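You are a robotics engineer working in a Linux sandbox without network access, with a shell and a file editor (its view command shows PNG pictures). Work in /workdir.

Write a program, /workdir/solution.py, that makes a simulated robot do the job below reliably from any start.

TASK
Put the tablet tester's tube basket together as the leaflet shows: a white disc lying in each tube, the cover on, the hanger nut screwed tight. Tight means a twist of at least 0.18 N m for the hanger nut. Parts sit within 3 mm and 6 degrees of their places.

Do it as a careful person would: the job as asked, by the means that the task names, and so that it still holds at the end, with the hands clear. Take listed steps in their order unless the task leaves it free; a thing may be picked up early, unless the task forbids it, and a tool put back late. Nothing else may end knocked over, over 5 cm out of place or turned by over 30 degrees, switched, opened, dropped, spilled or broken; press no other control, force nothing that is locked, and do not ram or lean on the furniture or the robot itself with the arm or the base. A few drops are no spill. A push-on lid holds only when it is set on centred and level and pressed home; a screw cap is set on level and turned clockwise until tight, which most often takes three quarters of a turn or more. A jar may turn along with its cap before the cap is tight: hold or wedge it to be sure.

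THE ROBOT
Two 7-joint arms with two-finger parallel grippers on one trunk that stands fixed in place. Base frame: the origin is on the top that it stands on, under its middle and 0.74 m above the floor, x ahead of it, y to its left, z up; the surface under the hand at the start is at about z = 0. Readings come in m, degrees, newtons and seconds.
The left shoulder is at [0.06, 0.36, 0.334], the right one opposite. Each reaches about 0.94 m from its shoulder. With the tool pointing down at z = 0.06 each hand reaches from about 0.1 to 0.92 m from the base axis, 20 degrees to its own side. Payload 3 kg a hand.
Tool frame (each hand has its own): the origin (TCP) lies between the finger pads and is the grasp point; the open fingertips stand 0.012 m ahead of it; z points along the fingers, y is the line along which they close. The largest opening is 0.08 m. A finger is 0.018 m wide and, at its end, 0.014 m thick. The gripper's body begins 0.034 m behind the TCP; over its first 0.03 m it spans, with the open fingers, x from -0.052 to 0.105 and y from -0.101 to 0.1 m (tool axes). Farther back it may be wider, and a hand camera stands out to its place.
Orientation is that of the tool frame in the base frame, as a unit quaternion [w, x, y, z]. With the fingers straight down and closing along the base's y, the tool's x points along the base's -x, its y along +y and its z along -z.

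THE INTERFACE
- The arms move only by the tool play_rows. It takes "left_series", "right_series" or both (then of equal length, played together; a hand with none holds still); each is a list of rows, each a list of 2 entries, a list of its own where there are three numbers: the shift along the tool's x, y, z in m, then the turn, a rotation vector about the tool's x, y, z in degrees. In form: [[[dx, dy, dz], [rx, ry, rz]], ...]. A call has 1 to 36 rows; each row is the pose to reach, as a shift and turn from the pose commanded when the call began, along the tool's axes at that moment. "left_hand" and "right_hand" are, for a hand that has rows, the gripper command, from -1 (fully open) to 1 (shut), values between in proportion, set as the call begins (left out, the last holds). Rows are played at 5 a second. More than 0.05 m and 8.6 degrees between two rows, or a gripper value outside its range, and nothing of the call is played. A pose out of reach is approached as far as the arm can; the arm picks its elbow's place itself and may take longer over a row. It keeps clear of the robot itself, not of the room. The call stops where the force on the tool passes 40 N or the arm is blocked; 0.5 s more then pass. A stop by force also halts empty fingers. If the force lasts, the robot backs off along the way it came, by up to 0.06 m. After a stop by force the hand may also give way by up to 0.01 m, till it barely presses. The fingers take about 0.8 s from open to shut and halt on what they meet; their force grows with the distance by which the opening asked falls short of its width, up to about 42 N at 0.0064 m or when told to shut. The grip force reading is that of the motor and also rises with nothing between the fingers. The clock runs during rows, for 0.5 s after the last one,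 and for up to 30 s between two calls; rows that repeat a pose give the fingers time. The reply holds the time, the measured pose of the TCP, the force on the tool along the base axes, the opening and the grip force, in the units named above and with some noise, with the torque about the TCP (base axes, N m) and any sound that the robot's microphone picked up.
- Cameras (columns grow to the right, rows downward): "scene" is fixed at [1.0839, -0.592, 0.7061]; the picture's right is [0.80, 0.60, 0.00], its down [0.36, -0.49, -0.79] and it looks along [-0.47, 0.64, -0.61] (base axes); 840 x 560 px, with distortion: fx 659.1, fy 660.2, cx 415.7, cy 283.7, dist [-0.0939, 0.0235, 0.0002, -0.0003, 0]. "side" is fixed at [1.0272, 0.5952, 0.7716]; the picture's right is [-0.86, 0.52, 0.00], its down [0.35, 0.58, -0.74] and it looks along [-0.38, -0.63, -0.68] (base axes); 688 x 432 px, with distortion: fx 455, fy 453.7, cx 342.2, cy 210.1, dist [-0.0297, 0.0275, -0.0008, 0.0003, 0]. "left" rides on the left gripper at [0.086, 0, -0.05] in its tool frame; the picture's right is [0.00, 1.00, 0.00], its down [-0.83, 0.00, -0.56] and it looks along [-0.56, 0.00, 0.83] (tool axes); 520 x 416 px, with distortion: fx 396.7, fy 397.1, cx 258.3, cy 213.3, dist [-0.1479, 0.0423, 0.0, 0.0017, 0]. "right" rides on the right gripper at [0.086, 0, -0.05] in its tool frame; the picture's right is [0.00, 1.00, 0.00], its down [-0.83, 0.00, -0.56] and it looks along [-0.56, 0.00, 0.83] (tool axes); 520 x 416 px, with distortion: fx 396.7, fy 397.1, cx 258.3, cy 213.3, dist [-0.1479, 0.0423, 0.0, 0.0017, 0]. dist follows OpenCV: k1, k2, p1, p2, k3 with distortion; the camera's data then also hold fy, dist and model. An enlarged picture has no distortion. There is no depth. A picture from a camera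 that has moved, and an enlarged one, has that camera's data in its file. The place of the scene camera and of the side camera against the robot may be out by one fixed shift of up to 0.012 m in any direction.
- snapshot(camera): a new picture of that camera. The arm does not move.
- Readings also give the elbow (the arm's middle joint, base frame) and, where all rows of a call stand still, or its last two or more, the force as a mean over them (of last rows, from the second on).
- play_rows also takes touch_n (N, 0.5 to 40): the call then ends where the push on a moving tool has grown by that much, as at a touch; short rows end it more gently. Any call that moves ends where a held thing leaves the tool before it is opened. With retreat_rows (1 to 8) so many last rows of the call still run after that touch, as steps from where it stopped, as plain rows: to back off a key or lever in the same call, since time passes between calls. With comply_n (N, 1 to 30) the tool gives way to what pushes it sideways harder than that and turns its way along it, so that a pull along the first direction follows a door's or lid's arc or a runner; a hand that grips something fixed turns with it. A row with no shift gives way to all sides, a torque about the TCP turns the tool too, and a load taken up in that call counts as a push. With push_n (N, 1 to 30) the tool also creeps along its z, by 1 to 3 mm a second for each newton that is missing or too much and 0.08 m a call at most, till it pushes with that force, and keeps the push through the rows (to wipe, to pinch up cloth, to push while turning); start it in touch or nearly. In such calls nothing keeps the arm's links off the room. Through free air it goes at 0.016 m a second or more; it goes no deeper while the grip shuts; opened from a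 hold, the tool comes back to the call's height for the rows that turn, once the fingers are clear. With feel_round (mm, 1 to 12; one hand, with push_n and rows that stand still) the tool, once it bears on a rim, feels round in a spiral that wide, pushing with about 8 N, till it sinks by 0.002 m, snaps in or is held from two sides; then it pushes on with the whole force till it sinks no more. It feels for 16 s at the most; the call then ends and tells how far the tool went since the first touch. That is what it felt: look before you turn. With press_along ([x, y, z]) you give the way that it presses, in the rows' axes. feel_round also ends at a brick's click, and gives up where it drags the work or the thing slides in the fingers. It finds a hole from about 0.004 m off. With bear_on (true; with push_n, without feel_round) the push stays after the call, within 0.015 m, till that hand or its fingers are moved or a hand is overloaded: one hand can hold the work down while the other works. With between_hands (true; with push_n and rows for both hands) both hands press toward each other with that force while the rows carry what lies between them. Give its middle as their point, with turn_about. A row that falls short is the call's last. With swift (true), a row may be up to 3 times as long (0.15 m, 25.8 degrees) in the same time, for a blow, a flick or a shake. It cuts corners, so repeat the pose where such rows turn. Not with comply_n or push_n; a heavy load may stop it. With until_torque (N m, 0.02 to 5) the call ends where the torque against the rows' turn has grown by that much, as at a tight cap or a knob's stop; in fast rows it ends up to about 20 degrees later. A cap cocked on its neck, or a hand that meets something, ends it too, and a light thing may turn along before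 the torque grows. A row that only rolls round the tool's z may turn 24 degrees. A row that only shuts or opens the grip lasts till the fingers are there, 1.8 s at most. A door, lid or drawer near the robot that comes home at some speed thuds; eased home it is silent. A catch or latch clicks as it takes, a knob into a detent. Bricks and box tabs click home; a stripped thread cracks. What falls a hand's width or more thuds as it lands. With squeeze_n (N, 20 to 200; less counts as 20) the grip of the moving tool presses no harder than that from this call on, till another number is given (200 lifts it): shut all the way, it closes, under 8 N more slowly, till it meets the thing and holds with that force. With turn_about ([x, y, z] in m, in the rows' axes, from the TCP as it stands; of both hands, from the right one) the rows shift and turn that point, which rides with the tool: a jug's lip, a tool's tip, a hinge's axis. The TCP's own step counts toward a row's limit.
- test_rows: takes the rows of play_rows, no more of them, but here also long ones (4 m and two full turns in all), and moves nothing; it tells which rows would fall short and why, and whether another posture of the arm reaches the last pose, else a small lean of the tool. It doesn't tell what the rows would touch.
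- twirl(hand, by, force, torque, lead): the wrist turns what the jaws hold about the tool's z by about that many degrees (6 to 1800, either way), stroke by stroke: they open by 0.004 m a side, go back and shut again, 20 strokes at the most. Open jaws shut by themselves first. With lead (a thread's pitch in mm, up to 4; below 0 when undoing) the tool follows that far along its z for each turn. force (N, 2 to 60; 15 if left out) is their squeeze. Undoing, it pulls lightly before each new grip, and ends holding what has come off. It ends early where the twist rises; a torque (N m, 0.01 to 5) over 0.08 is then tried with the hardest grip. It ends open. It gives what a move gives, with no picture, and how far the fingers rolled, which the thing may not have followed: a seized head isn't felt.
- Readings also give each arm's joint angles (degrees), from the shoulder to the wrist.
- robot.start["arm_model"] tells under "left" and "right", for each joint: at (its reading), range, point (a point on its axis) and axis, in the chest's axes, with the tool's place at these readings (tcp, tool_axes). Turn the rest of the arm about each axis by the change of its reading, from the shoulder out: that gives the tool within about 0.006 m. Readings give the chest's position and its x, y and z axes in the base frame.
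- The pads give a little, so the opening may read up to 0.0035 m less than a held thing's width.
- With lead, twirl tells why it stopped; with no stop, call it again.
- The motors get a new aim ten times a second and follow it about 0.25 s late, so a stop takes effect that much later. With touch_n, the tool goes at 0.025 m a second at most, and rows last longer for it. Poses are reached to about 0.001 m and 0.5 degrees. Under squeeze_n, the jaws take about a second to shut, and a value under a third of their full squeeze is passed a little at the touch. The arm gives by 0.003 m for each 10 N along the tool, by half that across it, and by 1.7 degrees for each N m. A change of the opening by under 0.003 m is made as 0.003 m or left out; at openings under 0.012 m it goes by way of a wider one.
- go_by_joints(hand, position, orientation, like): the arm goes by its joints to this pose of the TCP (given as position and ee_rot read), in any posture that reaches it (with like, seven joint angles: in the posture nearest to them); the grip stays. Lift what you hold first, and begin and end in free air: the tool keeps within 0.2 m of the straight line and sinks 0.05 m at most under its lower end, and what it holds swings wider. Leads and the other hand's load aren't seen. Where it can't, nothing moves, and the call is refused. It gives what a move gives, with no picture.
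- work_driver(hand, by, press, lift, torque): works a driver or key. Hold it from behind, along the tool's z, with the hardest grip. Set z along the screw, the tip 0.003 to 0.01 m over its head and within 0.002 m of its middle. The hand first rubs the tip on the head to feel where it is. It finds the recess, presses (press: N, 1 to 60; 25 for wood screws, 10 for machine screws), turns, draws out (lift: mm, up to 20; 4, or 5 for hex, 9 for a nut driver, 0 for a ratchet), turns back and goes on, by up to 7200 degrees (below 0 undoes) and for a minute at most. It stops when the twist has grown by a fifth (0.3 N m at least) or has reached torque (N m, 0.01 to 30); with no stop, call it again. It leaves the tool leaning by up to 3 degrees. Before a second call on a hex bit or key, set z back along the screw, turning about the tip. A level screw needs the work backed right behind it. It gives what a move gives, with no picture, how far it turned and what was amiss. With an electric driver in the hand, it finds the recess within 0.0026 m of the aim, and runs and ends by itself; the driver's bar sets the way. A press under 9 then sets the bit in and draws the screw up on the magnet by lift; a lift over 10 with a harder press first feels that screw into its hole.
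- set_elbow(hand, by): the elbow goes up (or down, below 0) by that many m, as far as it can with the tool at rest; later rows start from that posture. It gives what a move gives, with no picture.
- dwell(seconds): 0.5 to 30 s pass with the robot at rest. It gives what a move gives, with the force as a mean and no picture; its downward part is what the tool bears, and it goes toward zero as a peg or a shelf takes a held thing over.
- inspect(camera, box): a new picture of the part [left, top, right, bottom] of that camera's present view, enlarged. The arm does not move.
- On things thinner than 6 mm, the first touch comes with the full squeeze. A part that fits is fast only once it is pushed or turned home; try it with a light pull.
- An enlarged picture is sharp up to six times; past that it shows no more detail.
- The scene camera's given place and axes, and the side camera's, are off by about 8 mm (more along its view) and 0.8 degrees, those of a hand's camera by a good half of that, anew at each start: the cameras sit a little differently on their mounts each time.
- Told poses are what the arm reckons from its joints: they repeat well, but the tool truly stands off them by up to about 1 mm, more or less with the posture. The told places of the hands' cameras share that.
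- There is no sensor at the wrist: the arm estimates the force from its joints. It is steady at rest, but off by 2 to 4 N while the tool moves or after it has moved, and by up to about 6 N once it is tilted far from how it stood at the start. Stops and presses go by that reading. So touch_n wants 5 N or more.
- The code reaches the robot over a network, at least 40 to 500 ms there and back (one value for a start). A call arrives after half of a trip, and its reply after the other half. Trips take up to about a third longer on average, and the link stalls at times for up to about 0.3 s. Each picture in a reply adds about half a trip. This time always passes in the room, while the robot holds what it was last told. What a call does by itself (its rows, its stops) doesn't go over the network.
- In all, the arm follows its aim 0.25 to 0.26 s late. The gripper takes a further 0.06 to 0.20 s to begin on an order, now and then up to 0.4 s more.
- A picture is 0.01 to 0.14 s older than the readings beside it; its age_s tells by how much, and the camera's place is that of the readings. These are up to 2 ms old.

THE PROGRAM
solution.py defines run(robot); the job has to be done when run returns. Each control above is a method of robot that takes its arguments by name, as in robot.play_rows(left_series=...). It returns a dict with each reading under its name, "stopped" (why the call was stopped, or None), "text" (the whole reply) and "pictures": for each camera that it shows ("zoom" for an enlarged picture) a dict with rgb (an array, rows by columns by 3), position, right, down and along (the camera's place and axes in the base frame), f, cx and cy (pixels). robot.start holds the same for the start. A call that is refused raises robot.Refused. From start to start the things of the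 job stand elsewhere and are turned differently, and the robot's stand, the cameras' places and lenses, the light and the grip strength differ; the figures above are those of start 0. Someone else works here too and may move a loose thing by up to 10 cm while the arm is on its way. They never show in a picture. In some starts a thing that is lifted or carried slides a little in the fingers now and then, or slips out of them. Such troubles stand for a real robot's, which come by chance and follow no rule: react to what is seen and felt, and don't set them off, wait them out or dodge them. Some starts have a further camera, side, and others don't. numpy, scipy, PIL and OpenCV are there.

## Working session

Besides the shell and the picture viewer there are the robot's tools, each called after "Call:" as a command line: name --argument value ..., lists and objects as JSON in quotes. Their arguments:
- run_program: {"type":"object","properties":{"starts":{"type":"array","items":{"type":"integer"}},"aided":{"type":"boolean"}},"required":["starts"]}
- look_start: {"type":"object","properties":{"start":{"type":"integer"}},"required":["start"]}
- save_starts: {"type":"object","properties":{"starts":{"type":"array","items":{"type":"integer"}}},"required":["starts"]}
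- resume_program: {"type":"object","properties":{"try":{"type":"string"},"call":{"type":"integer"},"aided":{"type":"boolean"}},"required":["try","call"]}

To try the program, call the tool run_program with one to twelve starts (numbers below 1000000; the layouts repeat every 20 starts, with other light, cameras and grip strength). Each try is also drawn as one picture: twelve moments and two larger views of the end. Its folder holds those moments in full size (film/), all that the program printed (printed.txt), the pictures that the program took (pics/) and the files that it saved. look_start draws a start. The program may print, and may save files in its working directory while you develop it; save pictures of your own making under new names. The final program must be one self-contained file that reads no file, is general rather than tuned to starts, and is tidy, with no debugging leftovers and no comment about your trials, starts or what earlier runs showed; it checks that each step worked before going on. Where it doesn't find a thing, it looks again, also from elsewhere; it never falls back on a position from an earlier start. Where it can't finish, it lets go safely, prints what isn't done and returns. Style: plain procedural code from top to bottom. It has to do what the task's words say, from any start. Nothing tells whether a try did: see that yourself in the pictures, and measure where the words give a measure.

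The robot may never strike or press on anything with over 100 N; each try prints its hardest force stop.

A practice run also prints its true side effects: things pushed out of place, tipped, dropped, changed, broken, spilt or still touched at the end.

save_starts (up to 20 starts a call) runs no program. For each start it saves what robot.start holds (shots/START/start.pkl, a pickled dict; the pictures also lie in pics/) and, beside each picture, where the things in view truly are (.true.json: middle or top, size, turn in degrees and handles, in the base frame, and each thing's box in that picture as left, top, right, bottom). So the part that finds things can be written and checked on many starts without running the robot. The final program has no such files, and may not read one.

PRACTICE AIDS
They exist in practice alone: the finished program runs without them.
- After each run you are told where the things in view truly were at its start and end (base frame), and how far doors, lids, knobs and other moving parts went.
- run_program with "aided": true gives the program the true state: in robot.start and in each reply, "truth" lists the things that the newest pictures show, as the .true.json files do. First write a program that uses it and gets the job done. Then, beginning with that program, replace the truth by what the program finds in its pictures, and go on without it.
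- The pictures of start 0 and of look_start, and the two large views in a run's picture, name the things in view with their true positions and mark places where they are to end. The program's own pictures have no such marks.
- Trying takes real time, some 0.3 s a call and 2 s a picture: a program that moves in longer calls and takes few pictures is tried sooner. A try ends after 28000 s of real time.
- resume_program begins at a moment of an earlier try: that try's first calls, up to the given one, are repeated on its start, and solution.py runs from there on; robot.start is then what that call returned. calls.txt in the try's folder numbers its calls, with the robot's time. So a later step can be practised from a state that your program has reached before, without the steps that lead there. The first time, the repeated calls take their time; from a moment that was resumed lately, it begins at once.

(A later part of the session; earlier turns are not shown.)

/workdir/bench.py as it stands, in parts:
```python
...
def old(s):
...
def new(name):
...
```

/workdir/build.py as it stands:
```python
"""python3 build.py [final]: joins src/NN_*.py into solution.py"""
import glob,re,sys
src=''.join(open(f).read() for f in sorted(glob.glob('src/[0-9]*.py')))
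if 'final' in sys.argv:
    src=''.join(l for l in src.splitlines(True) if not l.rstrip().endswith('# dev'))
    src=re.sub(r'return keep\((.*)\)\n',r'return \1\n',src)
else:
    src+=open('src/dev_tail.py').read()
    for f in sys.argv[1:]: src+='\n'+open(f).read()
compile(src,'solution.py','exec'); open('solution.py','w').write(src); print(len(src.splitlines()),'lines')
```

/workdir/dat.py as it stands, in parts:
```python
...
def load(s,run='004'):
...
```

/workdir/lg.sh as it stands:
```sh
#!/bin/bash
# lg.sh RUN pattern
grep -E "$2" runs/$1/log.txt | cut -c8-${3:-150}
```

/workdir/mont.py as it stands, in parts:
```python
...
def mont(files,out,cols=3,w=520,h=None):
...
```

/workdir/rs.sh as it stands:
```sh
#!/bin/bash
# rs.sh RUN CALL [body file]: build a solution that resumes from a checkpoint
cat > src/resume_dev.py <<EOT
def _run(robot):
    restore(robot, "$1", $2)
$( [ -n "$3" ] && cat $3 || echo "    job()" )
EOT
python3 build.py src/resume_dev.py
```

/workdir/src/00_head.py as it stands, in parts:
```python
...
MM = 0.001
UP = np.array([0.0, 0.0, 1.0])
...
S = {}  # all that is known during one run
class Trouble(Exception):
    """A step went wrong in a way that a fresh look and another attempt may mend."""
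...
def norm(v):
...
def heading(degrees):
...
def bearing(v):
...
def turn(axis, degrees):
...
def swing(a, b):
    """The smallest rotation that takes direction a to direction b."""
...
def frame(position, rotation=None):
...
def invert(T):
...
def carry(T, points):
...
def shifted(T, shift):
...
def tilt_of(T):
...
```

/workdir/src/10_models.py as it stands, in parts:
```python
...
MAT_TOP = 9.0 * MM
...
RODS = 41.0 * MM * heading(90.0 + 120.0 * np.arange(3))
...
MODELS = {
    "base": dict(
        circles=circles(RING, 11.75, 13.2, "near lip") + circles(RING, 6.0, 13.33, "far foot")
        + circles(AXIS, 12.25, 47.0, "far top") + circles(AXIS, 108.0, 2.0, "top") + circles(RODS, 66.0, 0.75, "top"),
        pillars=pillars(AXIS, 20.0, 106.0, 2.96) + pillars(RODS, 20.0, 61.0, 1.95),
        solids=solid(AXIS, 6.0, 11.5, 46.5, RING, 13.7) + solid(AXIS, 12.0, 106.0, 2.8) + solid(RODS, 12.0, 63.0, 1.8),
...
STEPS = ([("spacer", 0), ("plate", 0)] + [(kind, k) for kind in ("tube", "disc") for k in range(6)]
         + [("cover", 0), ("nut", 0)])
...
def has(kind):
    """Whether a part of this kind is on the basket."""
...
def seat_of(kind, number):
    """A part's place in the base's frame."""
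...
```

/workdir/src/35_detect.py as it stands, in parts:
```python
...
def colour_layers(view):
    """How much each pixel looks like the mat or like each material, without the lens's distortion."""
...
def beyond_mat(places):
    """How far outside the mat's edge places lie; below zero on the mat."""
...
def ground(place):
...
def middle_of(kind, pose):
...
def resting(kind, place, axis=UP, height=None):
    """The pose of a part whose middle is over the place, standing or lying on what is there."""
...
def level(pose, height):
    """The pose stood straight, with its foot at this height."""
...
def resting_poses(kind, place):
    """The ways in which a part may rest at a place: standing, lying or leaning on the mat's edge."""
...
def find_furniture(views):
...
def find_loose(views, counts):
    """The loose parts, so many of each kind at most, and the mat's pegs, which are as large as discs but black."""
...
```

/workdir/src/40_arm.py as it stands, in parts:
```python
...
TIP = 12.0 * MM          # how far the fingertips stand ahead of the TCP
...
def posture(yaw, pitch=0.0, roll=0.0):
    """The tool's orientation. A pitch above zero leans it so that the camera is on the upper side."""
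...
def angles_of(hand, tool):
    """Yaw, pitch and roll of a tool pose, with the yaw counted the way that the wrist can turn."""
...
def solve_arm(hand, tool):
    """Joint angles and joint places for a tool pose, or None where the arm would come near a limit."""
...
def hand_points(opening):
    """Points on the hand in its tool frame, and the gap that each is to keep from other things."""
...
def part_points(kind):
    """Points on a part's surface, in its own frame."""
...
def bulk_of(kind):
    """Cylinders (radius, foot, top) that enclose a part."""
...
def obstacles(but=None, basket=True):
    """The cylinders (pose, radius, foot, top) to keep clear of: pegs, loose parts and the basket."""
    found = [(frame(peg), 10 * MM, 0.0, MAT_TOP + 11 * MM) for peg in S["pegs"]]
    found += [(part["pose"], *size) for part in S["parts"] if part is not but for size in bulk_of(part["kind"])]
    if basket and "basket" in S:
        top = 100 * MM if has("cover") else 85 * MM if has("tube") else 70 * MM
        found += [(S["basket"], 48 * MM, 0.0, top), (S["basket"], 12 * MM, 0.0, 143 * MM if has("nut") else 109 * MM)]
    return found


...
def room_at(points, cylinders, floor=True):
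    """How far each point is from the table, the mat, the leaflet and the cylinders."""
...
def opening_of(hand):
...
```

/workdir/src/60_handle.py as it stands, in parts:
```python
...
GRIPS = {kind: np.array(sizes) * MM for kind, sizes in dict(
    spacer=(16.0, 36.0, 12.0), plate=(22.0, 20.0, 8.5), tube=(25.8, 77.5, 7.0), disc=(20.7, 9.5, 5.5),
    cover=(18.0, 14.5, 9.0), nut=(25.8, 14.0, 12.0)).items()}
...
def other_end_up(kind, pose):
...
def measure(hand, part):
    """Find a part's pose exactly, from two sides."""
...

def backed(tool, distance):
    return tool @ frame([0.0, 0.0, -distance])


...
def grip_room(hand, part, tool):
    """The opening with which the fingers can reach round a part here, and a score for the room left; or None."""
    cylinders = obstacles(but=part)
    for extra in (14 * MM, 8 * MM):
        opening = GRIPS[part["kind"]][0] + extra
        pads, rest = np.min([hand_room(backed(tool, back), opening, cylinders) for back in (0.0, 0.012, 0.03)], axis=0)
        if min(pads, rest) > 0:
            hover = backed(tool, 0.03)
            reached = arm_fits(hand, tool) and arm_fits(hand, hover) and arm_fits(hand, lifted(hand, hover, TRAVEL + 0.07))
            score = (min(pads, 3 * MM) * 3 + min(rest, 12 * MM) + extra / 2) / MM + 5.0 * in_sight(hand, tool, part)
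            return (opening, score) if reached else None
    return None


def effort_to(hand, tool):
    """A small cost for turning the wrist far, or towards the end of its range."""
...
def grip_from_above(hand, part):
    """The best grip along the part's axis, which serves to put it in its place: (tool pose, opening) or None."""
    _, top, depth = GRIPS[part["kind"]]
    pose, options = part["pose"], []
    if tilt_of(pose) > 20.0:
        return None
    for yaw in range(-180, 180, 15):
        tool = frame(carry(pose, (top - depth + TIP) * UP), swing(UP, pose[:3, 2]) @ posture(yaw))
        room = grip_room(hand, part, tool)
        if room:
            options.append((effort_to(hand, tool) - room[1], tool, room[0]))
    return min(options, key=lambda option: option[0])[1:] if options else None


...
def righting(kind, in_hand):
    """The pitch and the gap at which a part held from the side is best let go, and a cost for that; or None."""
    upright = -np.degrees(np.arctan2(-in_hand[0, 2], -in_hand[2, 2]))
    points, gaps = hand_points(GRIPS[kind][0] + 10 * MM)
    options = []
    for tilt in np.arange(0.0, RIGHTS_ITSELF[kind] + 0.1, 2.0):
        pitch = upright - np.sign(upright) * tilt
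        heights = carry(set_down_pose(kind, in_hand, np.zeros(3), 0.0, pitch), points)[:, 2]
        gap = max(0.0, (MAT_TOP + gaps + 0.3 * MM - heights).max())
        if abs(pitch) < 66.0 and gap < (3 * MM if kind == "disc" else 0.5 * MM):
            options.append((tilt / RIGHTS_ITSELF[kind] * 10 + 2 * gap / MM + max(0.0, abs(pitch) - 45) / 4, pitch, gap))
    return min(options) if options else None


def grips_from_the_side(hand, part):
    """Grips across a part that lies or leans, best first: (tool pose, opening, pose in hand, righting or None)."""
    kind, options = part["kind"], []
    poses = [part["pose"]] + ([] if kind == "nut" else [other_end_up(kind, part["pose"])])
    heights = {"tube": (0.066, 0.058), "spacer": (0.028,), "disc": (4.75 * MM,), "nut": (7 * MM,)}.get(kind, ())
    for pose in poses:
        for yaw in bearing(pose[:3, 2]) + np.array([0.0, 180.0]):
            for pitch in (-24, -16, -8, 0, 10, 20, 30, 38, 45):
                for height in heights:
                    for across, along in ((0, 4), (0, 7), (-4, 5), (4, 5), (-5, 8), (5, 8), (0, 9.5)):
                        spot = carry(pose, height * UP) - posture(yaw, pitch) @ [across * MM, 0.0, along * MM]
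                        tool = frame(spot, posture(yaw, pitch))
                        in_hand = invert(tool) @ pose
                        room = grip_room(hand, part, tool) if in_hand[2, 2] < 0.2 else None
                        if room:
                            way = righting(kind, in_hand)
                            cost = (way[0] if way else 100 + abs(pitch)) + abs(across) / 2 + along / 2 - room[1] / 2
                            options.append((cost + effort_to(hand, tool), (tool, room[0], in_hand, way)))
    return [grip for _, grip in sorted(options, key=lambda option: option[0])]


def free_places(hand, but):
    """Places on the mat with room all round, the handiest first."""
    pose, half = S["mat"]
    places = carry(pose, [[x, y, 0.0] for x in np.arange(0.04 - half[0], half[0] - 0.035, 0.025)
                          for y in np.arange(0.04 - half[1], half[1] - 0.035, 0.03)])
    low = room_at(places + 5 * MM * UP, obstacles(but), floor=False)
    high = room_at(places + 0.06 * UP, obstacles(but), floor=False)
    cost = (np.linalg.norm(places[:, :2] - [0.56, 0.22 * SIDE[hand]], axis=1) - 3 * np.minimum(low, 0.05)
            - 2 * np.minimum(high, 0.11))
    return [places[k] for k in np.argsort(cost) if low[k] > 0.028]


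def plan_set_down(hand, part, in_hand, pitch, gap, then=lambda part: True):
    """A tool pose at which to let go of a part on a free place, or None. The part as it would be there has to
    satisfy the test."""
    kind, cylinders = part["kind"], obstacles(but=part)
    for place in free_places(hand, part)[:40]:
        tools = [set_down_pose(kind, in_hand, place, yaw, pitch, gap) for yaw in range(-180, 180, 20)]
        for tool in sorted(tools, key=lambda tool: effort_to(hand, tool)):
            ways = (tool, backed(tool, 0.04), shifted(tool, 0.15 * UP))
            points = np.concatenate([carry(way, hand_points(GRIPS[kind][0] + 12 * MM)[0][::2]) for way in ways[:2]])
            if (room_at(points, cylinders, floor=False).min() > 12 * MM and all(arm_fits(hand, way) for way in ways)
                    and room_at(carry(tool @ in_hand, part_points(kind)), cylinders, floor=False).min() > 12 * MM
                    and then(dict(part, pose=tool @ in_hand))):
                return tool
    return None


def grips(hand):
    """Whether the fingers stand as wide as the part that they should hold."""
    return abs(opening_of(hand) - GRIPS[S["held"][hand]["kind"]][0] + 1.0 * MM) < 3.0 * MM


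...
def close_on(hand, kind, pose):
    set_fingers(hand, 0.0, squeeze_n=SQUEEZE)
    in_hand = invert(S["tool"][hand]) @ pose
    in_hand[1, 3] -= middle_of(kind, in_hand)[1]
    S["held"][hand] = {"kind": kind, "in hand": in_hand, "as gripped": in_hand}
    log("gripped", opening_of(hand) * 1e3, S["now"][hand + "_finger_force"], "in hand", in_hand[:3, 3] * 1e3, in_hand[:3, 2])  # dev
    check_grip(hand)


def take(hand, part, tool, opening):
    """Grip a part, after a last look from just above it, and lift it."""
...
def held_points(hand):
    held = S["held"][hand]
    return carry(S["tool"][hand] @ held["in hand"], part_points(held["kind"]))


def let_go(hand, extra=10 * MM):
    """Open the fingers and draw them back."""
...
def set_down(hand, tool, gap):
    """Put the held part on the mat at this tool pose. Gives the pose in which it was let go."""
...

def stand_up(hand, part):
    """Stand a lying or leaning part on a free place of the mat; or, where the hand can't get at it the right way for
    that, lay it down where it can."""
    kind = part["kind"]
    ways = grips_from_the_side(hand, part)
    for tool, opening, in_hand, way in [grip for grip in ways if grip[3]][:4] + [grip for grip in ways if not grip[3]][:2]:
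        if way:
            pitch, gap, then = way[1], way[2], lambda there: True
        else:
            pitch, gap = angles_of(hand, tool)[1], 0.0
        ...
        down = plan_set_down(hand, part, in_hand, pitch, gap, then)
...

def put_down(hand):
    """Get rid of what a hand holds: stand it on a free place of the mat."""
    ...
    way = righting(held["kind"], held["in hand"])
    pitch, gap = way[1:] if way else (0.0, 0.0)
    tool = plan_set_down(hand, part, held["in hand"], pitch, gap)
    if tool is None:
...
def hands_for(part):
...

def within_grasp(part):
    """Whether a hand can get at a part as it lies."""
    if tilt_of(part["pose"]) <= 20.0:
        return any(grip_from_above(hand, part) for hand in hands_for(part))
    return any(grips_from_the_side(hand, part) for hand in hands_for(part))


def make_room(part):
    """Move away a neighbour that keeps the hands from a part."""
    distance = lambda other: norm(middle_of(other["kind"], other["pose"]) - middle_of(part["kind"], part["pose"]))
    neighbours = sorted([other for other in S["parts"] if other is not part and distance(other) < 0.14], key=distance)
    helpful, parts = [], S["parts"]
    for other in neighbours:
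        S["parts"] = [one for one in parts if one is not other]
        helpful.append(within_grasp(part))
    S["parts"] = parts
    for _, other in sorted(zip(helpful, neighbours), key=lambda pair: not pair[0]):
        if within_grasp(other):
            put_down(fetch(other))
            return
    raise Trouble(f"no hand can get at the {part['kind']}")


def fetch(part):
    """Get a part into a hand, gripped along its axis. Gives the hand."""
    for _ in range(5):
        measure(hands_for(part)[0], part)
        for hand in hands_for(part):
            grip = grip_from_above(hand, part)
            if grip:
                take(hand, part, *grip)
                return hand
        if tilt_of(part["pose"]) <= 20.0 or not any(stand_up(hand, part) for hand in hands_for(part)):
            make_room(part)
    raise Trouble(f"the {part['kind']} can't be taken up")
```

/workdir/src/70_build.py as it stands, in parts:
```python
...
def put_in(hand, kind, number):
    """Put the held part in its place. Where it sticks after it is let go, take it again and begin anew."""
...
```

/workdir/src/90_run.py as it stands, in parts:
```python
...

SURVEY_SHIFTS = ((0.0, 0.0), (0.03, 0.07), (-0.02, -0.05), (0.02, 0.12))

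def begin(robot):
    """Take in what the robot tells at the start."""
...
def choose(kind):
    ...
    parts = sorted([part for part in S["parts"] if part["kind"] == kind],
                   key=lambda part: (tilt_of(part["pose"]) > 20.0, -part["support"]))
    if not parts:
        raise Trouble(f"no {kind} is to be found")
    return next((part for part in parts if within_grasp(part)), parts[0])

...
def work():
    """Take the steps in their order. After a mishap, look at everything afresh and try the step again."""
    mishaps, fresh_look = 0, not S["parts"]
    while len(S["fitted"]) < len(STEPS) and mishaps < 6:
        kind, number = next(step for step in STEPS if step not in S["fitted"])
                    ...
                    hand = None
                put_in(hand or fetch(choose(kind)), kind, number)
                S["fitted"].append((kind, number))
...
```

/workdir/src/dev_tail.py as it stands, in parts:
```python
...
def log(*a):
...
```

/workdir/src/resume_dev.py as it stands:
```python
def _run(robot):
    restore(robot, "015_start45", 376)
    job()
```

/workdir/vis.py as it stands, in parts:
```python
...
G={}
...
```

```bash
cd /workdir && python3 - <<'EOF'
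def sub(path, old, new, count=1):
    s=open(path).read(); assert s.count(old)>=1, (path, old[:60]); open(path,'w').write(s.replace(old,new,count))
p='src/40_arm.py'
sub(p,'''        top = 100 * MM if has("cover") else 85 * MM if has("tube") else 70 * MM
        found += [(S["basket"], 48 * MM, 0.0, top), (S["basket"], 12 * MM, 0.0, 143 * MM if has("nut") else 109 * MM)]
''','''        top = 86 * MM if has("tube") else 56 * MM if has("plate") else 14 * MM
        middle = (13 * MM, 143 * MM) if has("nut") else (11 * MM, 109 * MM) if has("plate") else (8 * MM, 109 * MM)
        found += [(S["basket"], 48 * MM, 0.0, top), (S["basket"], middle[0], 0.0, middle[1])]
        found += [(S["basket"] @ frame(rod), 6 * MM, 0.0, 66 * MM) for rod in RODS]
''')
p='src/60_handle.py'
s=open(p).read()
a=s.index('def grips_from_the_side'); b=s.index('def free_places')
s=s[:a]+'''def stands(part):
    return tilt_of(part["pose"]) <= 20.0


def approaches(part):
    """The ways to put the pads on a part: its pose, the tool's orientation, the height of a spot on the part's axis,
    and where that spot lies across and along the pads (mm)."""
    kind, pose = part["kind"], part["pose"]
    if stands(part):
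        _, top, depth = GRIPS[kind]
        for yaw in range(-180, 180, 15):
            for pitch in (0, -15, 15, -24, 30, 42):
                yield pose, swing(UP, pose[:3, 2]) @ posture(yaw, pitch), top - depth, -5 * np.sign(pitch), TIP / MM
        return
    heights = {"tube": (0.066, 0.058), "spacer": (0.028,), "disc": (4.75 * MM,), "nut": (7 * MM,)}.get(kind, ())
    for pose in [pose] + ([] if kind == "nut" else [other_end_up(kind, pose)]):
        for yaw in bearing(pose[:3, 2]) + np.array([0.0, 180.0]):
            for pitch in (-24, -16, -8, 0, 10, 20, 30, 38, 45):
                for height in heights:
                    for across, along in ((0, 4), (0, 7), (-4, 5), (4, 5), (-5, 8), (5, 8), (0, 9.5)):
                        yield pose, posture(yaw, pitch), height, across, along


def grips_to_move(hand, part):
    """Grips with which a part can be moved, best first: (tool pose, opening, pose in hand, righting or None)."""
    options = []
    for pose, rotation, height, across, along in approaches(part):
        tool = frame(carry(pose, height * UP) - rotation @ [across * MM, 0.0, along * MM], rotation)
        in_hand = invert(tool) @ pose
        room = grip_room(hand, part, tool) if in_hand[2, 2] < 0.45 else None
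        if room:
            way, lean = righting(part["kind"], in_hand), abs(angles_of(hand, tool)[1])
            cost = (way[0] if way else 100 + lean) + stands(part) * lean / 3 + abs(across) / 2 + along / 2 - room[1] / 2
            options.append((cost + effort_to(hand, tool), (tool, room[0], in_hand, way)))
    return [grip for _, grip in sorted(options, key=lambda option: option[0])]


def from_basket(place):
    return np.linalg.norm(place[..., :2] - S["basket"][:2, 3], axis=-1)


'''+s[b:]
s=s.replace("if low[k] > 0.028]","if low[k] > 0.028 and from_basket(places[k]) > 0.15]")
s=s.replace("    if tilt_of(pose) > 20.0:\n        return None","    if not stands(part):\n        return None")
s=s.replace('''    cylinders = obstacles(but=part)
    for extra in''','''    cylinders = obstacles(but=part)
    if part["kind"] in ("plate", "cover"):
        cylinders.append((part["pose"], *bulk_of(part["kind"])[0]))
    for extra in''')
a=s.index('def stand_up'); b=s.index('def put_down')
s=s[:a]+'''def stand_aside(hand, part):
    """Stand a part upright on a free place of the mat; or, where the hand can't get at it the right way for that, lay
    it down where it can. Gives whether it was moved."""
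    kind, ways = part["kind"], grips_to_move(hand, part)
    for tool, opening, in_hand, way in [grip for grip in ways if grip[3]][:4] + [grip for grip in ways if not grip[3]][:2]:
        if way:
            pitch, gap, then = way[1], way[2], lambda there: True
        else:
            pitch, gap = angles_of(hand, tool)[1], 0.0
            then = lambda there: any(grip[3] for grip in grips_to_move(hand, there))
        S["parts"] = [other for other in S["parts"] if other is not part]
        down = plan_set_down(hand, part, in_hand, pitch, gap, then)
        S["parts"].append(part)
        if down is not None:
            log("stand aside", hand, kind, len(ways), "way", way, "in hand", in_hand[:3, 3] * 1e3, "down", down[:3, 3] * 1e3, angles_of(hand, down))  # dev
            take(hand, part, tool, opening)
            pose = set_down(hand, down, gap)
            part["pose"] = resting(kind, middle_of(kind, pose)) if way else pose
            S["parts"].append(part)
            return True
    return False


'''+s[b:]
a=s.index('def within_grasp')
s=s[:a]+'''def within_grasp(part):
    """Whether a hand can get at a part as it lies."""
    return any(grip_from_above(hand, part) for hand in hands_for(part)) or any(
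        grips_to_move(hand, part) for hand in hands_for(part))


def set_aside(part):
    """Move a part, which has been measured, to a free place; or else a neighbour that keeps the hands from it."""
    if any(stand_aside(hand, part) for hand in hands_for(part)):
        return
    distance = lambda other: norm(middle_of(other["kind"], other["pose"]) - middle_of(part["kind"], part["pose"]))
    neighbours = sorted([other for other in S["parts"] if other is not part and distance(other) < 0.16], key=distance)
    helpful, parts = [], S["parts"]
    for other in neighbours:
        S["parts"] = [one for one in parts if one is not other]
        helpful.append(within_grasp(part))
    S["parts"] = [part]
    hopeless = not within_grasp(part)
    S["parts"] = parts
    for _, other in [] if hopeless else sorted(zip(helpful, neighbours), key=lambda pair: not pair[0]):
        if within_grasp(other):
            measure(hands_for(other)[0], other)
            if any(stand_aside(hand, other) for hand in hands_for(other)):
                return
    raise Trouble(f"no hand can get at the {part['kind']}")


def fetch(part):
    """Get a part into a hand, gripped along its axis. Gives the hand."""
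    for _ in range(6):
        measure(hands_for(part)[0], part)
        for hand in hands_for(part):
            grip = grip_from_above(hand, part)
            if grip:
                take(hand, part, *grip)
                return hand
        set_aside(part)
    raise Trouble(f"the {part['kind']} can't be taken up")


def hemmed_in(part):
    """Whether the basket, once it has its full height, may keep the hands from a part."""
    return part["kind"] != "plate" and from_basket(middle_of(part["kind"], part["pose"])) < (
        0.19 if not stands(part) else 0.06 if part["kind"] == "tube" else 0.115)


def clear_round_basket():
    """Move away what lies too near the basket, while it is still low."""
    for _ in range(12):
        near = [part for part in S["parts"] if hemmed_in(part) and part["support"] > 0.5]
        part = next((part for part in near if within_grasp(part)), near[0] if near else None)
        if part is None:
            return
        measure(hands_for(part)[0], part)
        set_aside(part)
'''
open(p,'w').write(s)
p='src/90_run.py'
sub(p,'key=lambda part: (tilt_of(part["pose"]) > 20.0, -part["support"]))','key=lambda part: (not stands(part), -part["support"]))')
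sub(p,'''    return next((part for part in parts if within_grasp(part)), parts[0])''','''    handy = [part for part in parts if any(grip_from_above(hand, part) for hand in hands_for(part))]
    return handy[0] if handy else next((part for part in parts if within_grasp(part)), parts[0])''')
sub(p,'''                put_in(hand or fetch''','''                if kind == "plate" and not hand and mishaps < 3:
                    clear_round_basket()
                put_in(hand or fetch''')
EOF
sed -i 's/in_hand\[2, 2\] < 0.45/in_hand[2, 2] < 0.45/' src/60_handle.py; python3 build.py
cat > furn.py <<'EOF'
from bench import *
def go(n):
    V,T=old(n) if isinstance(n,int) else new(n)
    for v in V: colour_layers(v)
    find_furniture(V); tb=[t for t in T if t['name']=='basket base'][0]
    S['basket']=frame([tb['centre'][0],tb['centre'][1],MAT_TOP],turn(UP,tb['yaw']))
    parts,pegs=find_loose(V,dict(plate=1,cover=1,nut=1,tube=6,spacer=1,disc=6))
    return dict(mat=S['mat'],leaflet=S['leaflet'],table=S['table'],basket=S['basket'],parts=parts,pegs=pegs)
from multiprocessing import Pool
names=STARTS+['014_start45']
with Pool(2) as P: R=P.map(go,names,1)
pickle.dump(dict(zip(STARTS+[5],R)),open('furn.pkl','wb'))
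for n,r in zip(names,R): print(n,r['mat'][0][:2,3].round(3),round(bearing(r['mat'][0][:3,0])),r['mat'][1].round(3),r['leaflet'][:2,3].round(3),round(bearing(r['leaflet'][:3,0])))
EOF
OMP_NUM_THREADS=1 python3 furn.py
```

```text
1914 lines
0 [ 0.585 -0.02 ] 1 [0.139 0.379] [0.383 0.048] -4
1 [0.536 0.024] 0 [0.139 0.378] [0.303 0.061] -3
2 [0.584 0.074] 0 [0.139 0.379] [0.336 0.035] 15
3 [ 0.585 -0.026] 0 [0.138 0.378] [ 0.339 -0.011] -16
4 [0.595 0.027] -1 [0.139 0.379] [0.372 0.108] 0
6 [0.589 0.07 ] 1 [0.139 0.379] [0.361 0.023] 6
7 [0.585 0.032] 1 [0.139 0.378] [0.371 0.13 ] 7
8 [ 0.587 -0.029] 0 [0.139 0.379] [0.356 0.097] 9
12 [0.585 0.024] 0 [0.138 0.378] [0.363 0.016] 0
13 [ 0.53  -0.036] 3 [0.139 0.379] [ 0.319 -0.074] 6
14 [ 0.584 -0.024] 0 [0.139 0.378] [0.348 0.024] -1
17 [ 0.578 -0.085] -6 [0.139 0.379] [ 0.367 -0.009] -2
014_start45 [0.584 0.025] 0 [0.139 0.379] [0.359 0.066] -6
```

```bash
cd /workdir && sed -i 's/if in_hand\[2, 2\] < 0.45 else None/if in_hand[2, 2] < 0.2 or part["kind"] == "nut" else None/' src/60_handle.py && cat > dry.py <<'EOF'
"""planner dry run without the simulator: python3 dry.py seeds... (seed<20: real layout; else random)"""
from dv import *
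import time,io,contextlib,copy
F=pickle.load(open('furn.pkl','rb'))
class Refused(Exception): pass
class Robot:
    Refused=Refused
    def __init__(s,n): s.start=pickle.load(open(f'shots/{n}/start.pkl','rb'))
EV=[]
def mplay(hand,poses,**o):
    S['aim'][hand]=S['tool'][hand]=poses[-1]
    c=o.get(hand+'_hand')
    if c is not None: S['now'][hand+'_grip_width']=0.04*(1-c)
    for p in poses[::3]:
        if solve_arm(hand,p) is None and p[2,3]<0.25: EV.append('noIK')
    return None
def mclose(hand,kind,pose,width=None):
    ih=invert(S['tool'][hand])@pose; w=width or GRIPS[kind][0]; S['now'][hand+'_grip_width']=w-0.001
    S['held'][hand]={'kind':kind,'in hand':ih,'as gripped':ih,'width':w}
def mlog(*a):
    if a[0]=='stand aside': EV.append(a[2][:2]+('' if a[5] else '~')+('' if abs(a[7][2])>11.9e-0 and a[2]!='x' and False else ''))
    if a[0]=='TROUBLE': EV.append('!'+str(a[1]))
def mscrew(hand,*a): let_go(hand)
G.update(play=mplay,close_on=mclose,log=mlog,keep=lambda v:v,checkpoint=lambda:None,against=lambda *a:'',screw_tight=mscrew,
    look_at=lambda hand,*a,**k:dict(hand=hand,tool=S['tool'][hand]),fit=lambda m,p,*a,**k:(p,1.0),survey=lambda:None,get_clear=lambda:None,take_stock=lambda k:None,
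    part_in_basket=lambda h,k,n:S['basket']@seat_of(k,n))
def random_layout(rng,f):
    mat,half=f['mat']; S['pegs']=f['pegs']; S['parts']=[]
    def ok(kind,pose,gap):
        pts=carry(pose,part_points(kind)); pts[:,2]=0.012
        cyl=[(frame(np.r_[c[0][:2,3],0]) if tilt_of(c[0])<20 else shifted(c[0],[0,0,0.012-c[0][2,3]]),c[1],c[2]-0.02*(tilt_of(c[0])<20),c[3]+0.02*(tilt_of(c[0])<20)) for c in obstacles()]
        mid=middle_of(kind,pose)*[1,1,0]+[0,0,0.012]
        return room_at(np.r_[pts,[mid]],cyl,floor=False).min()>gap and room_at(np.array([mid]),cyl,floor=False).min()>MODELS[kind]['radius']+gap
    while True:
        S.pop('basket',None); b=carry(mat,[rng.uniform(-.09,.09),rng.uniform(-.06,.04),0])
        if ok('base',frame(b),0.03): break
    S['basket']=frame(b,turn(UP,rng.uniform(0,360)))
    for kind in ['plate','cover','nut','spacer']+['tube']*6+['disc']*6:
        for tries in range(2000):
            lo,hi={'plate':(0,.25),'cover':(0,.36),'nut':(-.15,.1),'spacer':(-.12,.12),'tube':(-.4,.05),'disc':(-.02,.38)}[kind]
            place=carry(mat,[rng.uniform(-.15,.15),rng.uniform(lo,hi),0])
            if kind in('nut','spacer') and from_basket(place)>0.145: continue
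            lying=rng.random()<{'nut':.8,'tube':.1,'disc':.06}.get(kind,0)
            if beyond_mat(place)>-MODELS[kind]['radius']*0.6 and beyond_mat(place)<MODELS[kind]['radius']*1.1:
                ps=resting_poses(kind,place)
                if kind in('disc','plate','cover') and MODELS[kind]['radius']*.5>beyond_mat(place)>0: pose=ps[-1]
                else: continue
            else: pose=resting(kind,place,heading(rng.uniform(0,360)) if lying else UP)
            pose=pose@frame([0,0,0],turn(UP,rng.uniform(0,360)))
            if lying and kind in('tube','nut') and len({ground(p) for p in carry(pose,part_points(kind))})>1: continue
            if ok(kind,pose,0.018): S['parts'].append(dict(kind=kind,pose=pose,support=.9)); break
def one(seed):
    del EV[:]; rng=np.random.default_rng(seed); n=seed if seed<20 else list(F)[seed%len(F)]; f=copy.deepcopy(F[n])
    begin(Robot(n)); S['now']=dict(S['now']); S.update(mat=f['mat'],leaflet=f['leaflet'],table=f['table'],basket=f['basket'],parts=f['parts'],pegs=f['pegs'])
    if seed>=20: random_layout(rng,f)
    else:
        for p in S['parts']:
            p['support']=.9
            if tilt_of(p['pose'])<4: p['pose']=level(p['pose'],ground(p['pose'][:3,3]))
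            if p['pose'][2,2]<-0.2: p['pose']=other_end_up(p['kind'],p['pose'])
    t0=time.time(); G['MAX_MISHAPS']=1
    with contextlib.redirect_stdout(io.StringIO()): work()
    left=[(p['kind'],(middle_of(p['kind'],p['pose'])*1e3).round().astype(int).tolist(),round(tilt_of(p['pose'])),'d',round(1e3*from_basket(middle_of(p['kind'],p['pose'])))) for p in S['parts'] if len(S['fitted'])<16 and p['kind']==STEPS[len(S['fitted'])][0]]
    return '%d %s %.0fs %s %s'%(seed,'ok' if len(S['fitted'])==16 else 'FAIL@%d'%len(S['fitted']),time.time()-t0,' '.join(dict.fromkeys(EV)) if len(EV)>9 else ' '.join(EV),left or '')
if __name__=='__main__':
    from multiprocessing import Pool
    seeds=[s for a in sys.argv[1:] for s in (list(F) if a=='real' else range(*map(int,a.split('-'))) if '-' in a else [int(a)])]
    with Pool(2) as P:
        for r in P.imap(one,seeds,1): print(r[:220],flush=True)
EOF
sed -i 's/mishaps < 6:/mishaps < MAX_MISHAPS:/; s/^SURVEY_SHIFTS = /MAX_MISHAPS = 6  # at one step\nSURVEY_SHIFTS = /' src/90_run.py; OMP_NUM_THREADS=1 timeout 550 python3 dry.py real 2>&1 | tail -30
```

```text
0 ok 19s tu di 
1 ok 26s nu~ tu tu di nu 
2 ok 19s nu tu di 
3 ok 33s di tu nu~ nu di 
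4 ok 24s nu tu tu 
6 FAIL@14 25s nu~ tu di !no hand can get at the cover [('cover', [450, 96, 7], 0, 'd', 123)]
7 FAIL@1 11s di di !no hand can get at the nut [('plate', [720, 187, 10], 0, 'd', 220)]
8 ok 21s nu di tu 
12 ok 19s di di di 
13 ok 25s nu tu~ tu 
14 ok 19s nu di 
17 FAIL@13 26s nu~ nu !no hand can get at the disc [('disc', [439, -20, 5], 0, 'd', 133)]
5 ok 18s nu di 
```

```bash
cd /workdir && python3 - <<'EOF'
s=open('dry.py').read()
s=s.replace("level(p['pose'],ground(p['pose'][:3,3]))","level(p['pose'],MAT_TOP*(p['pose'][2,3]>0.0045))")
s=s.replace("    left=[","    if len(S['fitted'])<16: cv2.imwrite('v/dry%d.png'%seed,sketch(seed)); pickle.dump({k:v for k,v in S.items() if k not in('robot','whole view')},open('v/dry%d.pkl'%seed,'wb'))\n    left=[")
s=s.replace("def one(seed):","""def sketch(seed):
    im=np.full((400,600,3),235,np.uint8); c=S['basket'][:3,3]
    P=lambda p:np.round(np.stack([300-(p[...,1]-c[1])*1e3*.75,200-(p[...,0]-0.56)*1e3*.75],-1)).astype(np.int32)
    mat,h=S['mat']; cv2.fillConvexPoly(im,P(carry(mat,[[a*h[0],b*h[1],0] for a,b in((1,1),(1,-1),(-1,-1),(-1,1))])),(150,200,150))
    cv2.polylines(im,[P(carry(S['leaflet'],[[0,.21,0],[0,-.21,0],[-.12,-.21,0],[-.12,.21,0]]))],True,(0,0,0),2)
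    cv2.circle(im,tuple(P(c)),35,(200,50,0),-1)
    for r in carry(S['basket'],RODS): cv2.circle(im,tuple(P(r)),3,(255,255,255),-1)
    for p in S['pegs']: cv2.circle(im,tuple(P(p)),7,(0,0,0),-1)
    for p in S['parts']:
        cv2.fillConvexPoly(im,cv2.convexHull(P(carry(p['pose'],part_points(p['kind'])))),dict(nut=(0,170,220),tube=(255,200,100),disc=(255,255,255),plate=(255,0,0)).get(p['kind'],(120,120,120)))
        if tilt_of(p['pose'])>4: cv2.putText(im,'%d'%tilt_of(p['pose']),tuple(P(p['pose'][:3,3])),0,.4,(0,0,255),1)
    cv2.putText(im,'%d @%d'%(seed,len(S['fitted'])),(5,20),0,.7,(0,0,255),2); return im
def one(seed):""")
open('dry.py','w').write(s)
EOF
OMP_NUM_THREADS=1 timeout 550 python3 dry.py 6 7 17 20-50 2>&1 | tail -40
```

```text
6 ok 22s nu~ tu di nu 
7 FAIL@1 11s di di !no hand can get at the nut [('plate', [720, 187, 19], 0, 'd', 220)]
17 ok 21s nu~ nu 
20 ok 17s nu 
21 FAIL@13 24s nu di tu !no hand can get at the disc [('disc', [647, 404, 10], 42, 'd', 379)]
22 ok 18s nu 
23 ok 25s tu nu di 
24 FAIL@1 9s !no hand can get at the nut [('plate', [595, 55, 19], 0, 'd', 164)]
25 ok 20s nu di di 
26 ok 16s nu 
27 FAIL@13 28s di tu nu di !no hand can get at the disc [('disc', [675, 220, 10], 42, 'd', 247)]
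28 FAIL@13 16s !no hand can get at the disc [('disc', [444, 287, 10], 42, 'd', 274)]
29 ok 21s nu~ di nu 
30 FAIL@13 46s nu tu~ tu di !no hand can get at the disc [('disc', [740, 231, 10], 42, 'd', 293)]
31 ok 22s nu~ di di di nu 
32 ok 27s tu nu 
33 ok 22s nu di di co 
34 FAIL@1 8s nu !no hand can get at the disc [('plate', [630, 145, 19], 0, 'd', 164)]
35 ok 27s sp nu~ di di nu 
36 FAIL@13 134s di tu !no hand can get at the disc [('disc', [443, 310, 10], 42, 'd', 364)]
37 ok 43s tu sp nu~ nu 
38 FAIL@1 9s !no hand can get at the nut [('plate', [625, 258, 19], 0, 'd', 272)]
39 FAIL@1 23s tu nu~ nu !no hand can get at the disc [('plate', [524, 123, 19], 0, 'd', 162)]
40 FAIL@13 48s tu tu nu !no hand can get at the disc [('disc', [674, 332, 10], 42, 'd', 314)]
41 FAIL@1 6s !no hand can get at the nut [('plate', [682, 287, 19], 0, 'd', 196)]
42 ok 28s tu nu di 
43 ok 29s tu nu 
44 ok 33s tu di di 
45 ok 20s nu~ nu 
46 FAIL@13 21s nu di !no hand can get at the disc [('disc', [726, 239, 10], 42, 'd', 326)]
47 FAIL@1 11s nu !no hand can get at the disc [('plate', [495, 238, 19], 0, 'd', 240)]
48 FAIL@1 29s nu~ tu~ tu !no hand can get at the disc [('plate', [581, 129, 19], 0, 'd', 181)]
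49 ok 33s di di tu nu 
```

```bash
cd /workdir && python3 -c "
from mont import mont; import cv2
mont([cv2.imread('v/dry%d.png'%s) for s in (7,24,38,41)],'v/a.png',2,500)"
```

```text
(no output)
```

View /workdir/v/a.png

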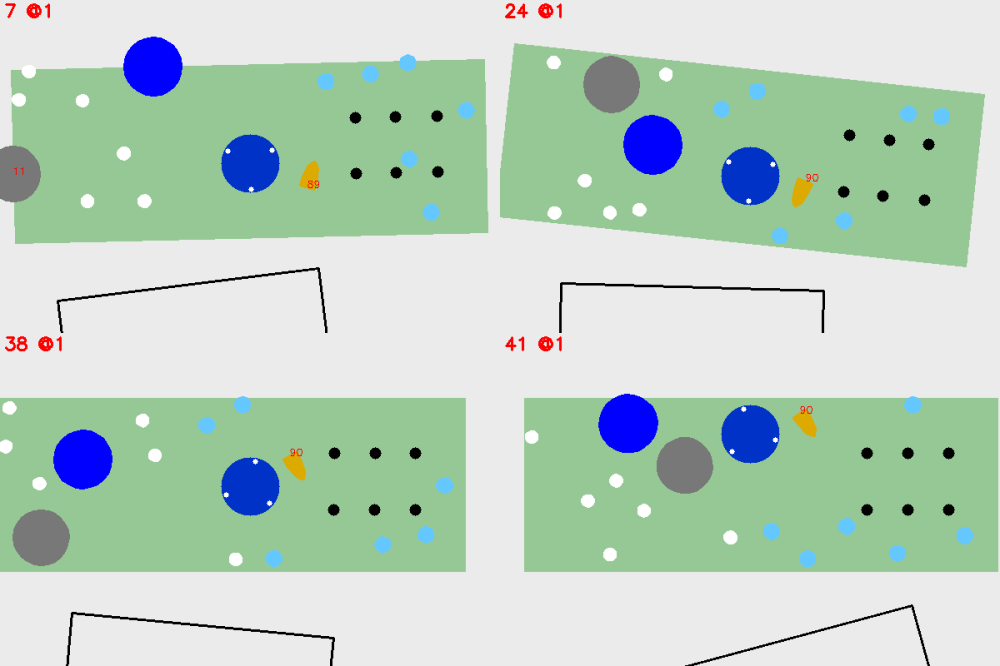

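```bash
cd /workdir && python3 - <<'EOF'
def sub(path, old, new, count=1):
    s=open(path).read(); assert s.count(old)>=1, (path, old[:60]); open(path,'w').write(s.replace(old,new,count))
p='src/60_handle.py'
sub(p,'''def backed(tool, distance):''','''def endwise(in_hand):
    """Whether the fingers close on a part's two ends."""
    return abs(in_hand[1, 2]) > 0.7


def width_of(kind, in_hand):
    return MODELS[kind]["height"] if endwise(in_hand) else GRIPS[kind][0]


def backed(tool, distance):''')
sub(p,'''opening = GRIPS[part["kind"]][0] + extra''','''opening = width_of(part["kind"], invert(tool) @ part["pose"]) + extra''')
sub(p,'''    if not stands(part):
        return None
    for yaw''','''    if tilt_of(pose) > 50.0:
        return None
    for yaw''')
sub(p,'''    upright = -np.degrees(''','''    if endwise(in_hand):
        return None
    upright = -np.degrees(''')
sub(p,'''    heights = {"tube": (0.066''','''    if kind in ("nut", "spacer", "disc") and tilt_of(pose) > 80.0:
        for yaw in bearing(pose[:3, 2]) + np.array([90.0, -90.0]):
            for pitch in (0, -15, 15, 30):
                yield pose, posture(yaw, pitch), MODELS[kind]["height"] / 2, 0, 7
    heights = {"tube": (0.066''')
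sub(p,'(-5, 8), (5, 8), (0, 9.5)):','(-5, 8), (5, 8), (0, 9.5), (0, 11)):')
sub(p,'''            cost = (way[0] if way else 100 + lean) + stands(part) * lean / 3 + abs(across) / 2 + along / 2 - room[1] / 2
''','''            cost = (way[0] if way else 100 + lean + 30 * endwise(in_hand)) + stands(part) * lean / 3
            cost += (abs(across) + along - room[1]) / 2
''')
sub(p,'hand_points(GRIPS[kind][0] + 12 * MM)[0][::2]) for way in ways[:2]])','hand) for way in ways[:2]])')
s=open(p).read()
s=s.replace('''            points = np.concatenate([carry(way, hand) for way in ways[:2]])''','''            points = np.concatenate([carry(way, open_hand) for way in ways[:2]])''')
s=s.replace('''    kind, cylinders = part["kind"], obstacles(but=part)
    for place''','''    kind, cylinders = part["kind"], obstacles(but=part)
    open_hand = hand_points(width_of(kind, in_hand) + 12 * MM)[0][::2]
    for place''')
s=s.replace('''    return abs(opening_of(hand) - GRIPS[S["held"][hand]["kind"]][0] + 1.0 * MM) < 3.0 * MM''','''    held = S["held"][hand]
    return abs(opening_of(hand) - width_of(held["kind"], held["in hand"]) + 1.0 * MM) < 3.0 * MM''')
s=s.replace('''    in_hand[1, 3] -= middle_of(kind, in_hand)[1]
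''','''    middle = carry(in_hand, MODELS[kind]["height"] / 2 * UP) if endwise(in_hand) else middle_of(kind, in_hand)
    in_hand[1, 3] -= middle[1]
''')
s=s.replace('''    pitch, gap = way[1:] if way else (0.0, 0.0)
    tool = plan''','''    pitch, gap = way[1:] if way else (held["pitch"], 0.0)
    tool = plan''')
s=s.replace('''{"kind": kind, "in hand": in_hand, "as gripped": in_hand}''','''{"kind": kind, "in hand": in_hand, "as gripped": in_hand, "pitch": angles_of(hand, S["tool"][hand])[1]}''')
s=s.replace('''    return part["kind"] != "plate" and from_basket(middle_of(part["kind"], part["pose"])) < (
        0.19 if not stands(part) else 0.06 if part["kind"] == "tube" else 0.115)''','''    near = 0.19 if not stands(part) else 0.0 if part["kind"] in ("plate", "tube") else 0.11
    return part["kind"] != "plate" and from_basket(middle_of(part["kind"], part["pose"])) < near''')
open(p,'w').write(s)
s=open('dry.py').read()
s=s.replace("w=width or GRIPS[kind][0]","w=width_of(kind,ih)").replace("'width':w}","'pitch':angles_of(hand,S['tool'][hand])[1]}")
s=s.replace("if kind in('disc','plate','cover') and MODELS[kind]['radius']*.5>beyond_mat(place)>0: pose=ps[-1]","if (kind=='disc' and .0065>beyond_mat(place)>.0045) or (kind in('plate','cover') and .008>beyond_mat(place)>0): pose=ps[-1]")
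s=s.replace("EV.append(a[2][:2]+('' if a[5] else '~')+('' if abs(a[7][2])>11.9e-0 and a[2]!='x' and False else ''))","EV.append(a[2][:2]+('' if a[5] else '~'))")
open('dry.py','w').write(s)
EOF
python3 build.py; OMP_NUM_THREADS=1 timeout 570 python3 dry.py 7 20-62 2>&1 | awk '/ ok /{printf "%s; ", $0; next} {print ""; print}'
```

```text
1934 lines
7 ok 26s nu~ di di nu ; 20 ok 18s nu ; 21 ok 21s nu tu ; 22 ok 18s nu ; 23 ok 24s nu~ di nu ; 24 ok 38s tu tu nu~ nu ; 25 ok 20s nu di di ; 26 ok 18s nu ; 27 ok 26s nu~ di di di nu ; 28 ok 18s di ; 29 ok 23s nu~ di nu ; 30 ok 48s nu tu~ tu di ; 31 ok 25s nu~ di di di nu ; 32 ok 21s nu~ nu ; 33 ok 21s nu di di co ; 34 ok 15s nu ; 35 ok 25s sp nu~ nu di noIK ; 36 ok 171s tu di nu~ nu ; 37 ok 42s tu sp nu ; 38 ok 21s nu~ nu ; 39 ok 110s tu nu~ nu ; 40 ok 49s tu tu nu di ; 41 ok 18s nu ; 42 ok 30s tu nu di ; 43 ok 19s nu~ nu ; 44 ok 17s di ; 45 ok 20s nu~ nu ; 46 ok 21s nu~ di nu ; 47 ok 16s nu ; 48 ok 37s nu~ tu~ tu noIK noIK noIK nu ; 49 ok 19s di di di ; 50 ok 19s nu di ; 51 ok 23s nu~ di nu ; 52 ok 17s nu di ; 53 ok 19s di di tu ; 
```

```bash
cd /workdir; ./rs.sh 015_start45 376
```

```text
1938 lines
```

Call:
resume_program --try "015_start45" --call 376 --aided true

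```text
start 45: the program ran to its end; ended at 679 s after 35 calls; force stops 0; side effects: wb hanger is still touched; picture: runs/017_start45/film.png
truly, at the start (base frame, m): basket base middle [0.579, -0.011, 0.063], turned 7.0 degrees; basket spacer middle [0.656, 0.009, 0.027], turned -165.0 degrees; basket guide plate middle [0.684, 0.175, 0.019], turned 138.0 degrees; basket tube middle [0.703, -0.26, 0.048], turned 16.0 degrees; basket disc middle [0.598, 0.356, 0.014], turned -89.0 degrees; basket tube middle [0.664, -0.116, 0.048], turned 90.0 degrees; basket disc middle [0.646, 0.08, 0.014], turned -53.0 degrees; basket tube middle [0.461, -0.031, 0.048], turned -18.0 degrees; basket disc middle [0.72, 0.3, 0.014], turned 145.0 degrees; basket tube middle [0.462, -0.32, 0.048], turned 98.0 degrees; basket disc middle [0.63, 0.27, 0.014], turned -86.0 degrees; basket tube middle [0.564, -0.106, 0.048], turned -62.0 degrees; basket disc middle [0.503, 0.082, 0.014], turned 101.0 degrees; basket tube middle [0.704, 0.043, 0.048], turned -136.0 degrees; basket disc middle [0.488, 0.38, 0.014], turned -146.0 degrees; basket cover middle [0.464, 0.267, 0.016], turned 67.0 degrees
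truly, at the end (base frame, m): basket base middle [0.58, -0.011, 0.063], turned 8.0 degrees; basket spacer middle [0.579, -0.011, 0.04], turned -112.0 degrees; basket guide plate middle [0.579, -0.011, 0.068], turned 127.0 degrees; basket tube middle [0.598, -0.036, 0.054], turned 68.0 degrees; basket disc middle [0.56, 0.013, 0.02], turned -94.0 degrees; basket tube middle [0.61, -0.007, 0.054], turned 68.0 degrees; basket disc middle [0.591, 0.017, 0.02], turned -46.0 degrees; basket tube middle [0.591, 0.017, 0.054], turned 35.0 degrees; basket disc middle [0.568, -0.04, 0.02], turned 153.0 degrees; basket disc middle [0.611, -0.008, 0.02], turned -108.0 degrees; basket tube middle [0.561, 0.013, 0.054], turned -100.0 degrees; basket tube middle [0.568, -0.04, 0.054], turned -143.0 degrees; basket disc middle [0.599, -0.036, 0.02], turned -141.0 degrees; basket cover middle [0.58, -0.011, 0.1], turned 74.0 degrees; hanger nut middle [0.58, -0.011, 0.135], turned 116.0 degrees; basket kit board middle [0.585, 0.025, 0.01], turned 90.0 degrees
etch(choose(kind)), kind, number)
    ~~~~~~^^^^^^^^^^^^^^^^^^^^^^^^^^^^^^^^^^^^^^^^^^^
  File "solution.py", line 1697, in put_in
    return screw_tight(hand)
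  File "solution.py", line 1715, in screw_tight
    raise KeyError("nut")
KeyError: 'nut'
```

```bash
cd /workdir && ./lg.sh 017_start45 "." 190 | grep -v "^c.* v[0-9-]* *File" | head -40; python3 dv.py 017_start45 2 3 6 7 8 9 best
```

```text
c376 v-1 CHECKPOINT 376 fitted 15
c381 v1 measure right nut 0.91 [499.99 -74.71 8.98] tilt 0.00 moved [-1.18 0.65 0.11] true-est [0.01 -0.29 0.02] true tilt 0
c381 v1 stand aside right nut 6 way [0.27 -15.00 0.00] in hand [5.52 -0.00 13.93] down [485.80 -222.30 24.02] [80.00 -15.00 0.00]
c383 v2 take right nut 0.96 shift [0.19 -0.34 -0.00] angles [45.00 -15.00 -0.00] open 39.80
c385 v2 gripped 24.80 22.10 in hand [5.65 -0.01 14.14] [-0.26 0.00 -0.97]
c388 v3 held nut 0.98 change [0.30 0.10 -0.01 -0.02 -0.66 0.01]
c395 v5 measure right nut 0.96 [485.54 -224.14 9.11] tilt 0.00 moved [-0.06 0.19 0.11] true-est [0.46 0.14 -0.11] true tilt 0
c397 v6 take right nut 0.98 shift [0.02 -0.35 -0.03] angles [105.00 0.00 0.00] open 39.80
c399 v6 gripped 25.20 26.30 in hand [-0.10 0.03 14.02] [0.00 -0.00 -1.00]
c402 v7 held nut 0.99 change [-0.06 0.07 -0.14 -0.01 -0.09 0.00]
c402 v7 basket 0.64 change [0.45 -0.50 0.09 0.01 0.01 -1.07]
c402 v7 aim nut 0 30.00 miss [0.59 0.57 -0.03 0.28 0.12 1.07] yaw 97.04
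c405 v8 held nut 0.99 change [-0.09 0.08 -0.15 -0.01 -0.10 0.00]
c405 v8 basket 0.54 change [0.08 0.30 -0.06 -0.00 0.01 -0.62]
c405 v8 aim nut 0 14.00 miss [0.12 -0.62 -0.16 0.30 0.12 0.68] yaw 96.42
c407 v8    reply play_rows stopped in row 2 (right hand): the force on the tool changed by as much as was asked; the commanded pose now lies on the row's line, as far along as the too
c407 v8 stopped right stopped in row 2 (right hand): the force on the tool changed by as much as was asked; the  [0.50 -0.70 -0.60]
c407 v8 enter nut 0 rise 0.00 short 9.34 [0.50 -0.70 -0.60]
c409 v9 held nut 0.99 change [-0.07 0.07 -0.23 -0.01 -0.16 0.00]
c409 v9 basket 0.68 change [-0.13 -0.20 -0.06 0.01 -0.00 0.78]
c409 v9 aim nut 0 14.00 miss [-0.06 -0.56 -0.83 -0.23 0.30 -0.55] yaw 97.20
c411 v9    reply play_rows stopped in row 3 (right hand): the force on the tool changed by as much as was asked; the commanded pose now lies on the row's line, as far along as the too
c411 v9 stopped right stopped in row 3 (right hand): the force on the tool changed by as much as was asked; the  [0.10 0.60 -0.20]
c411 v9 enter nut 0 rise 0.00 short 5.77 [0.10 0.60 -0.20]
c411 v9 CHECKPOINT 411 fitted 15
c411 v9 Traceback (most recent call last):
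"solution.py", line 1930, in run
: _run(_Counting(robot))
  ~~~~^^^^^^^^^^^^^^^^^^
"solution.py", line 1938, in _run
()
^^
"solution.py", line 1870, in job
k()
~^^
"solution.py", line 1848, in work
_in(hand or fetch(choose(kind)), kind, number)
~~~^^^^^^^^^^^^^^^^^^^^^^^^^^^^^^^^^^^^^^^^^^^
"solution.py", line 1697, in put_in
urn screw_tight(hand)
```

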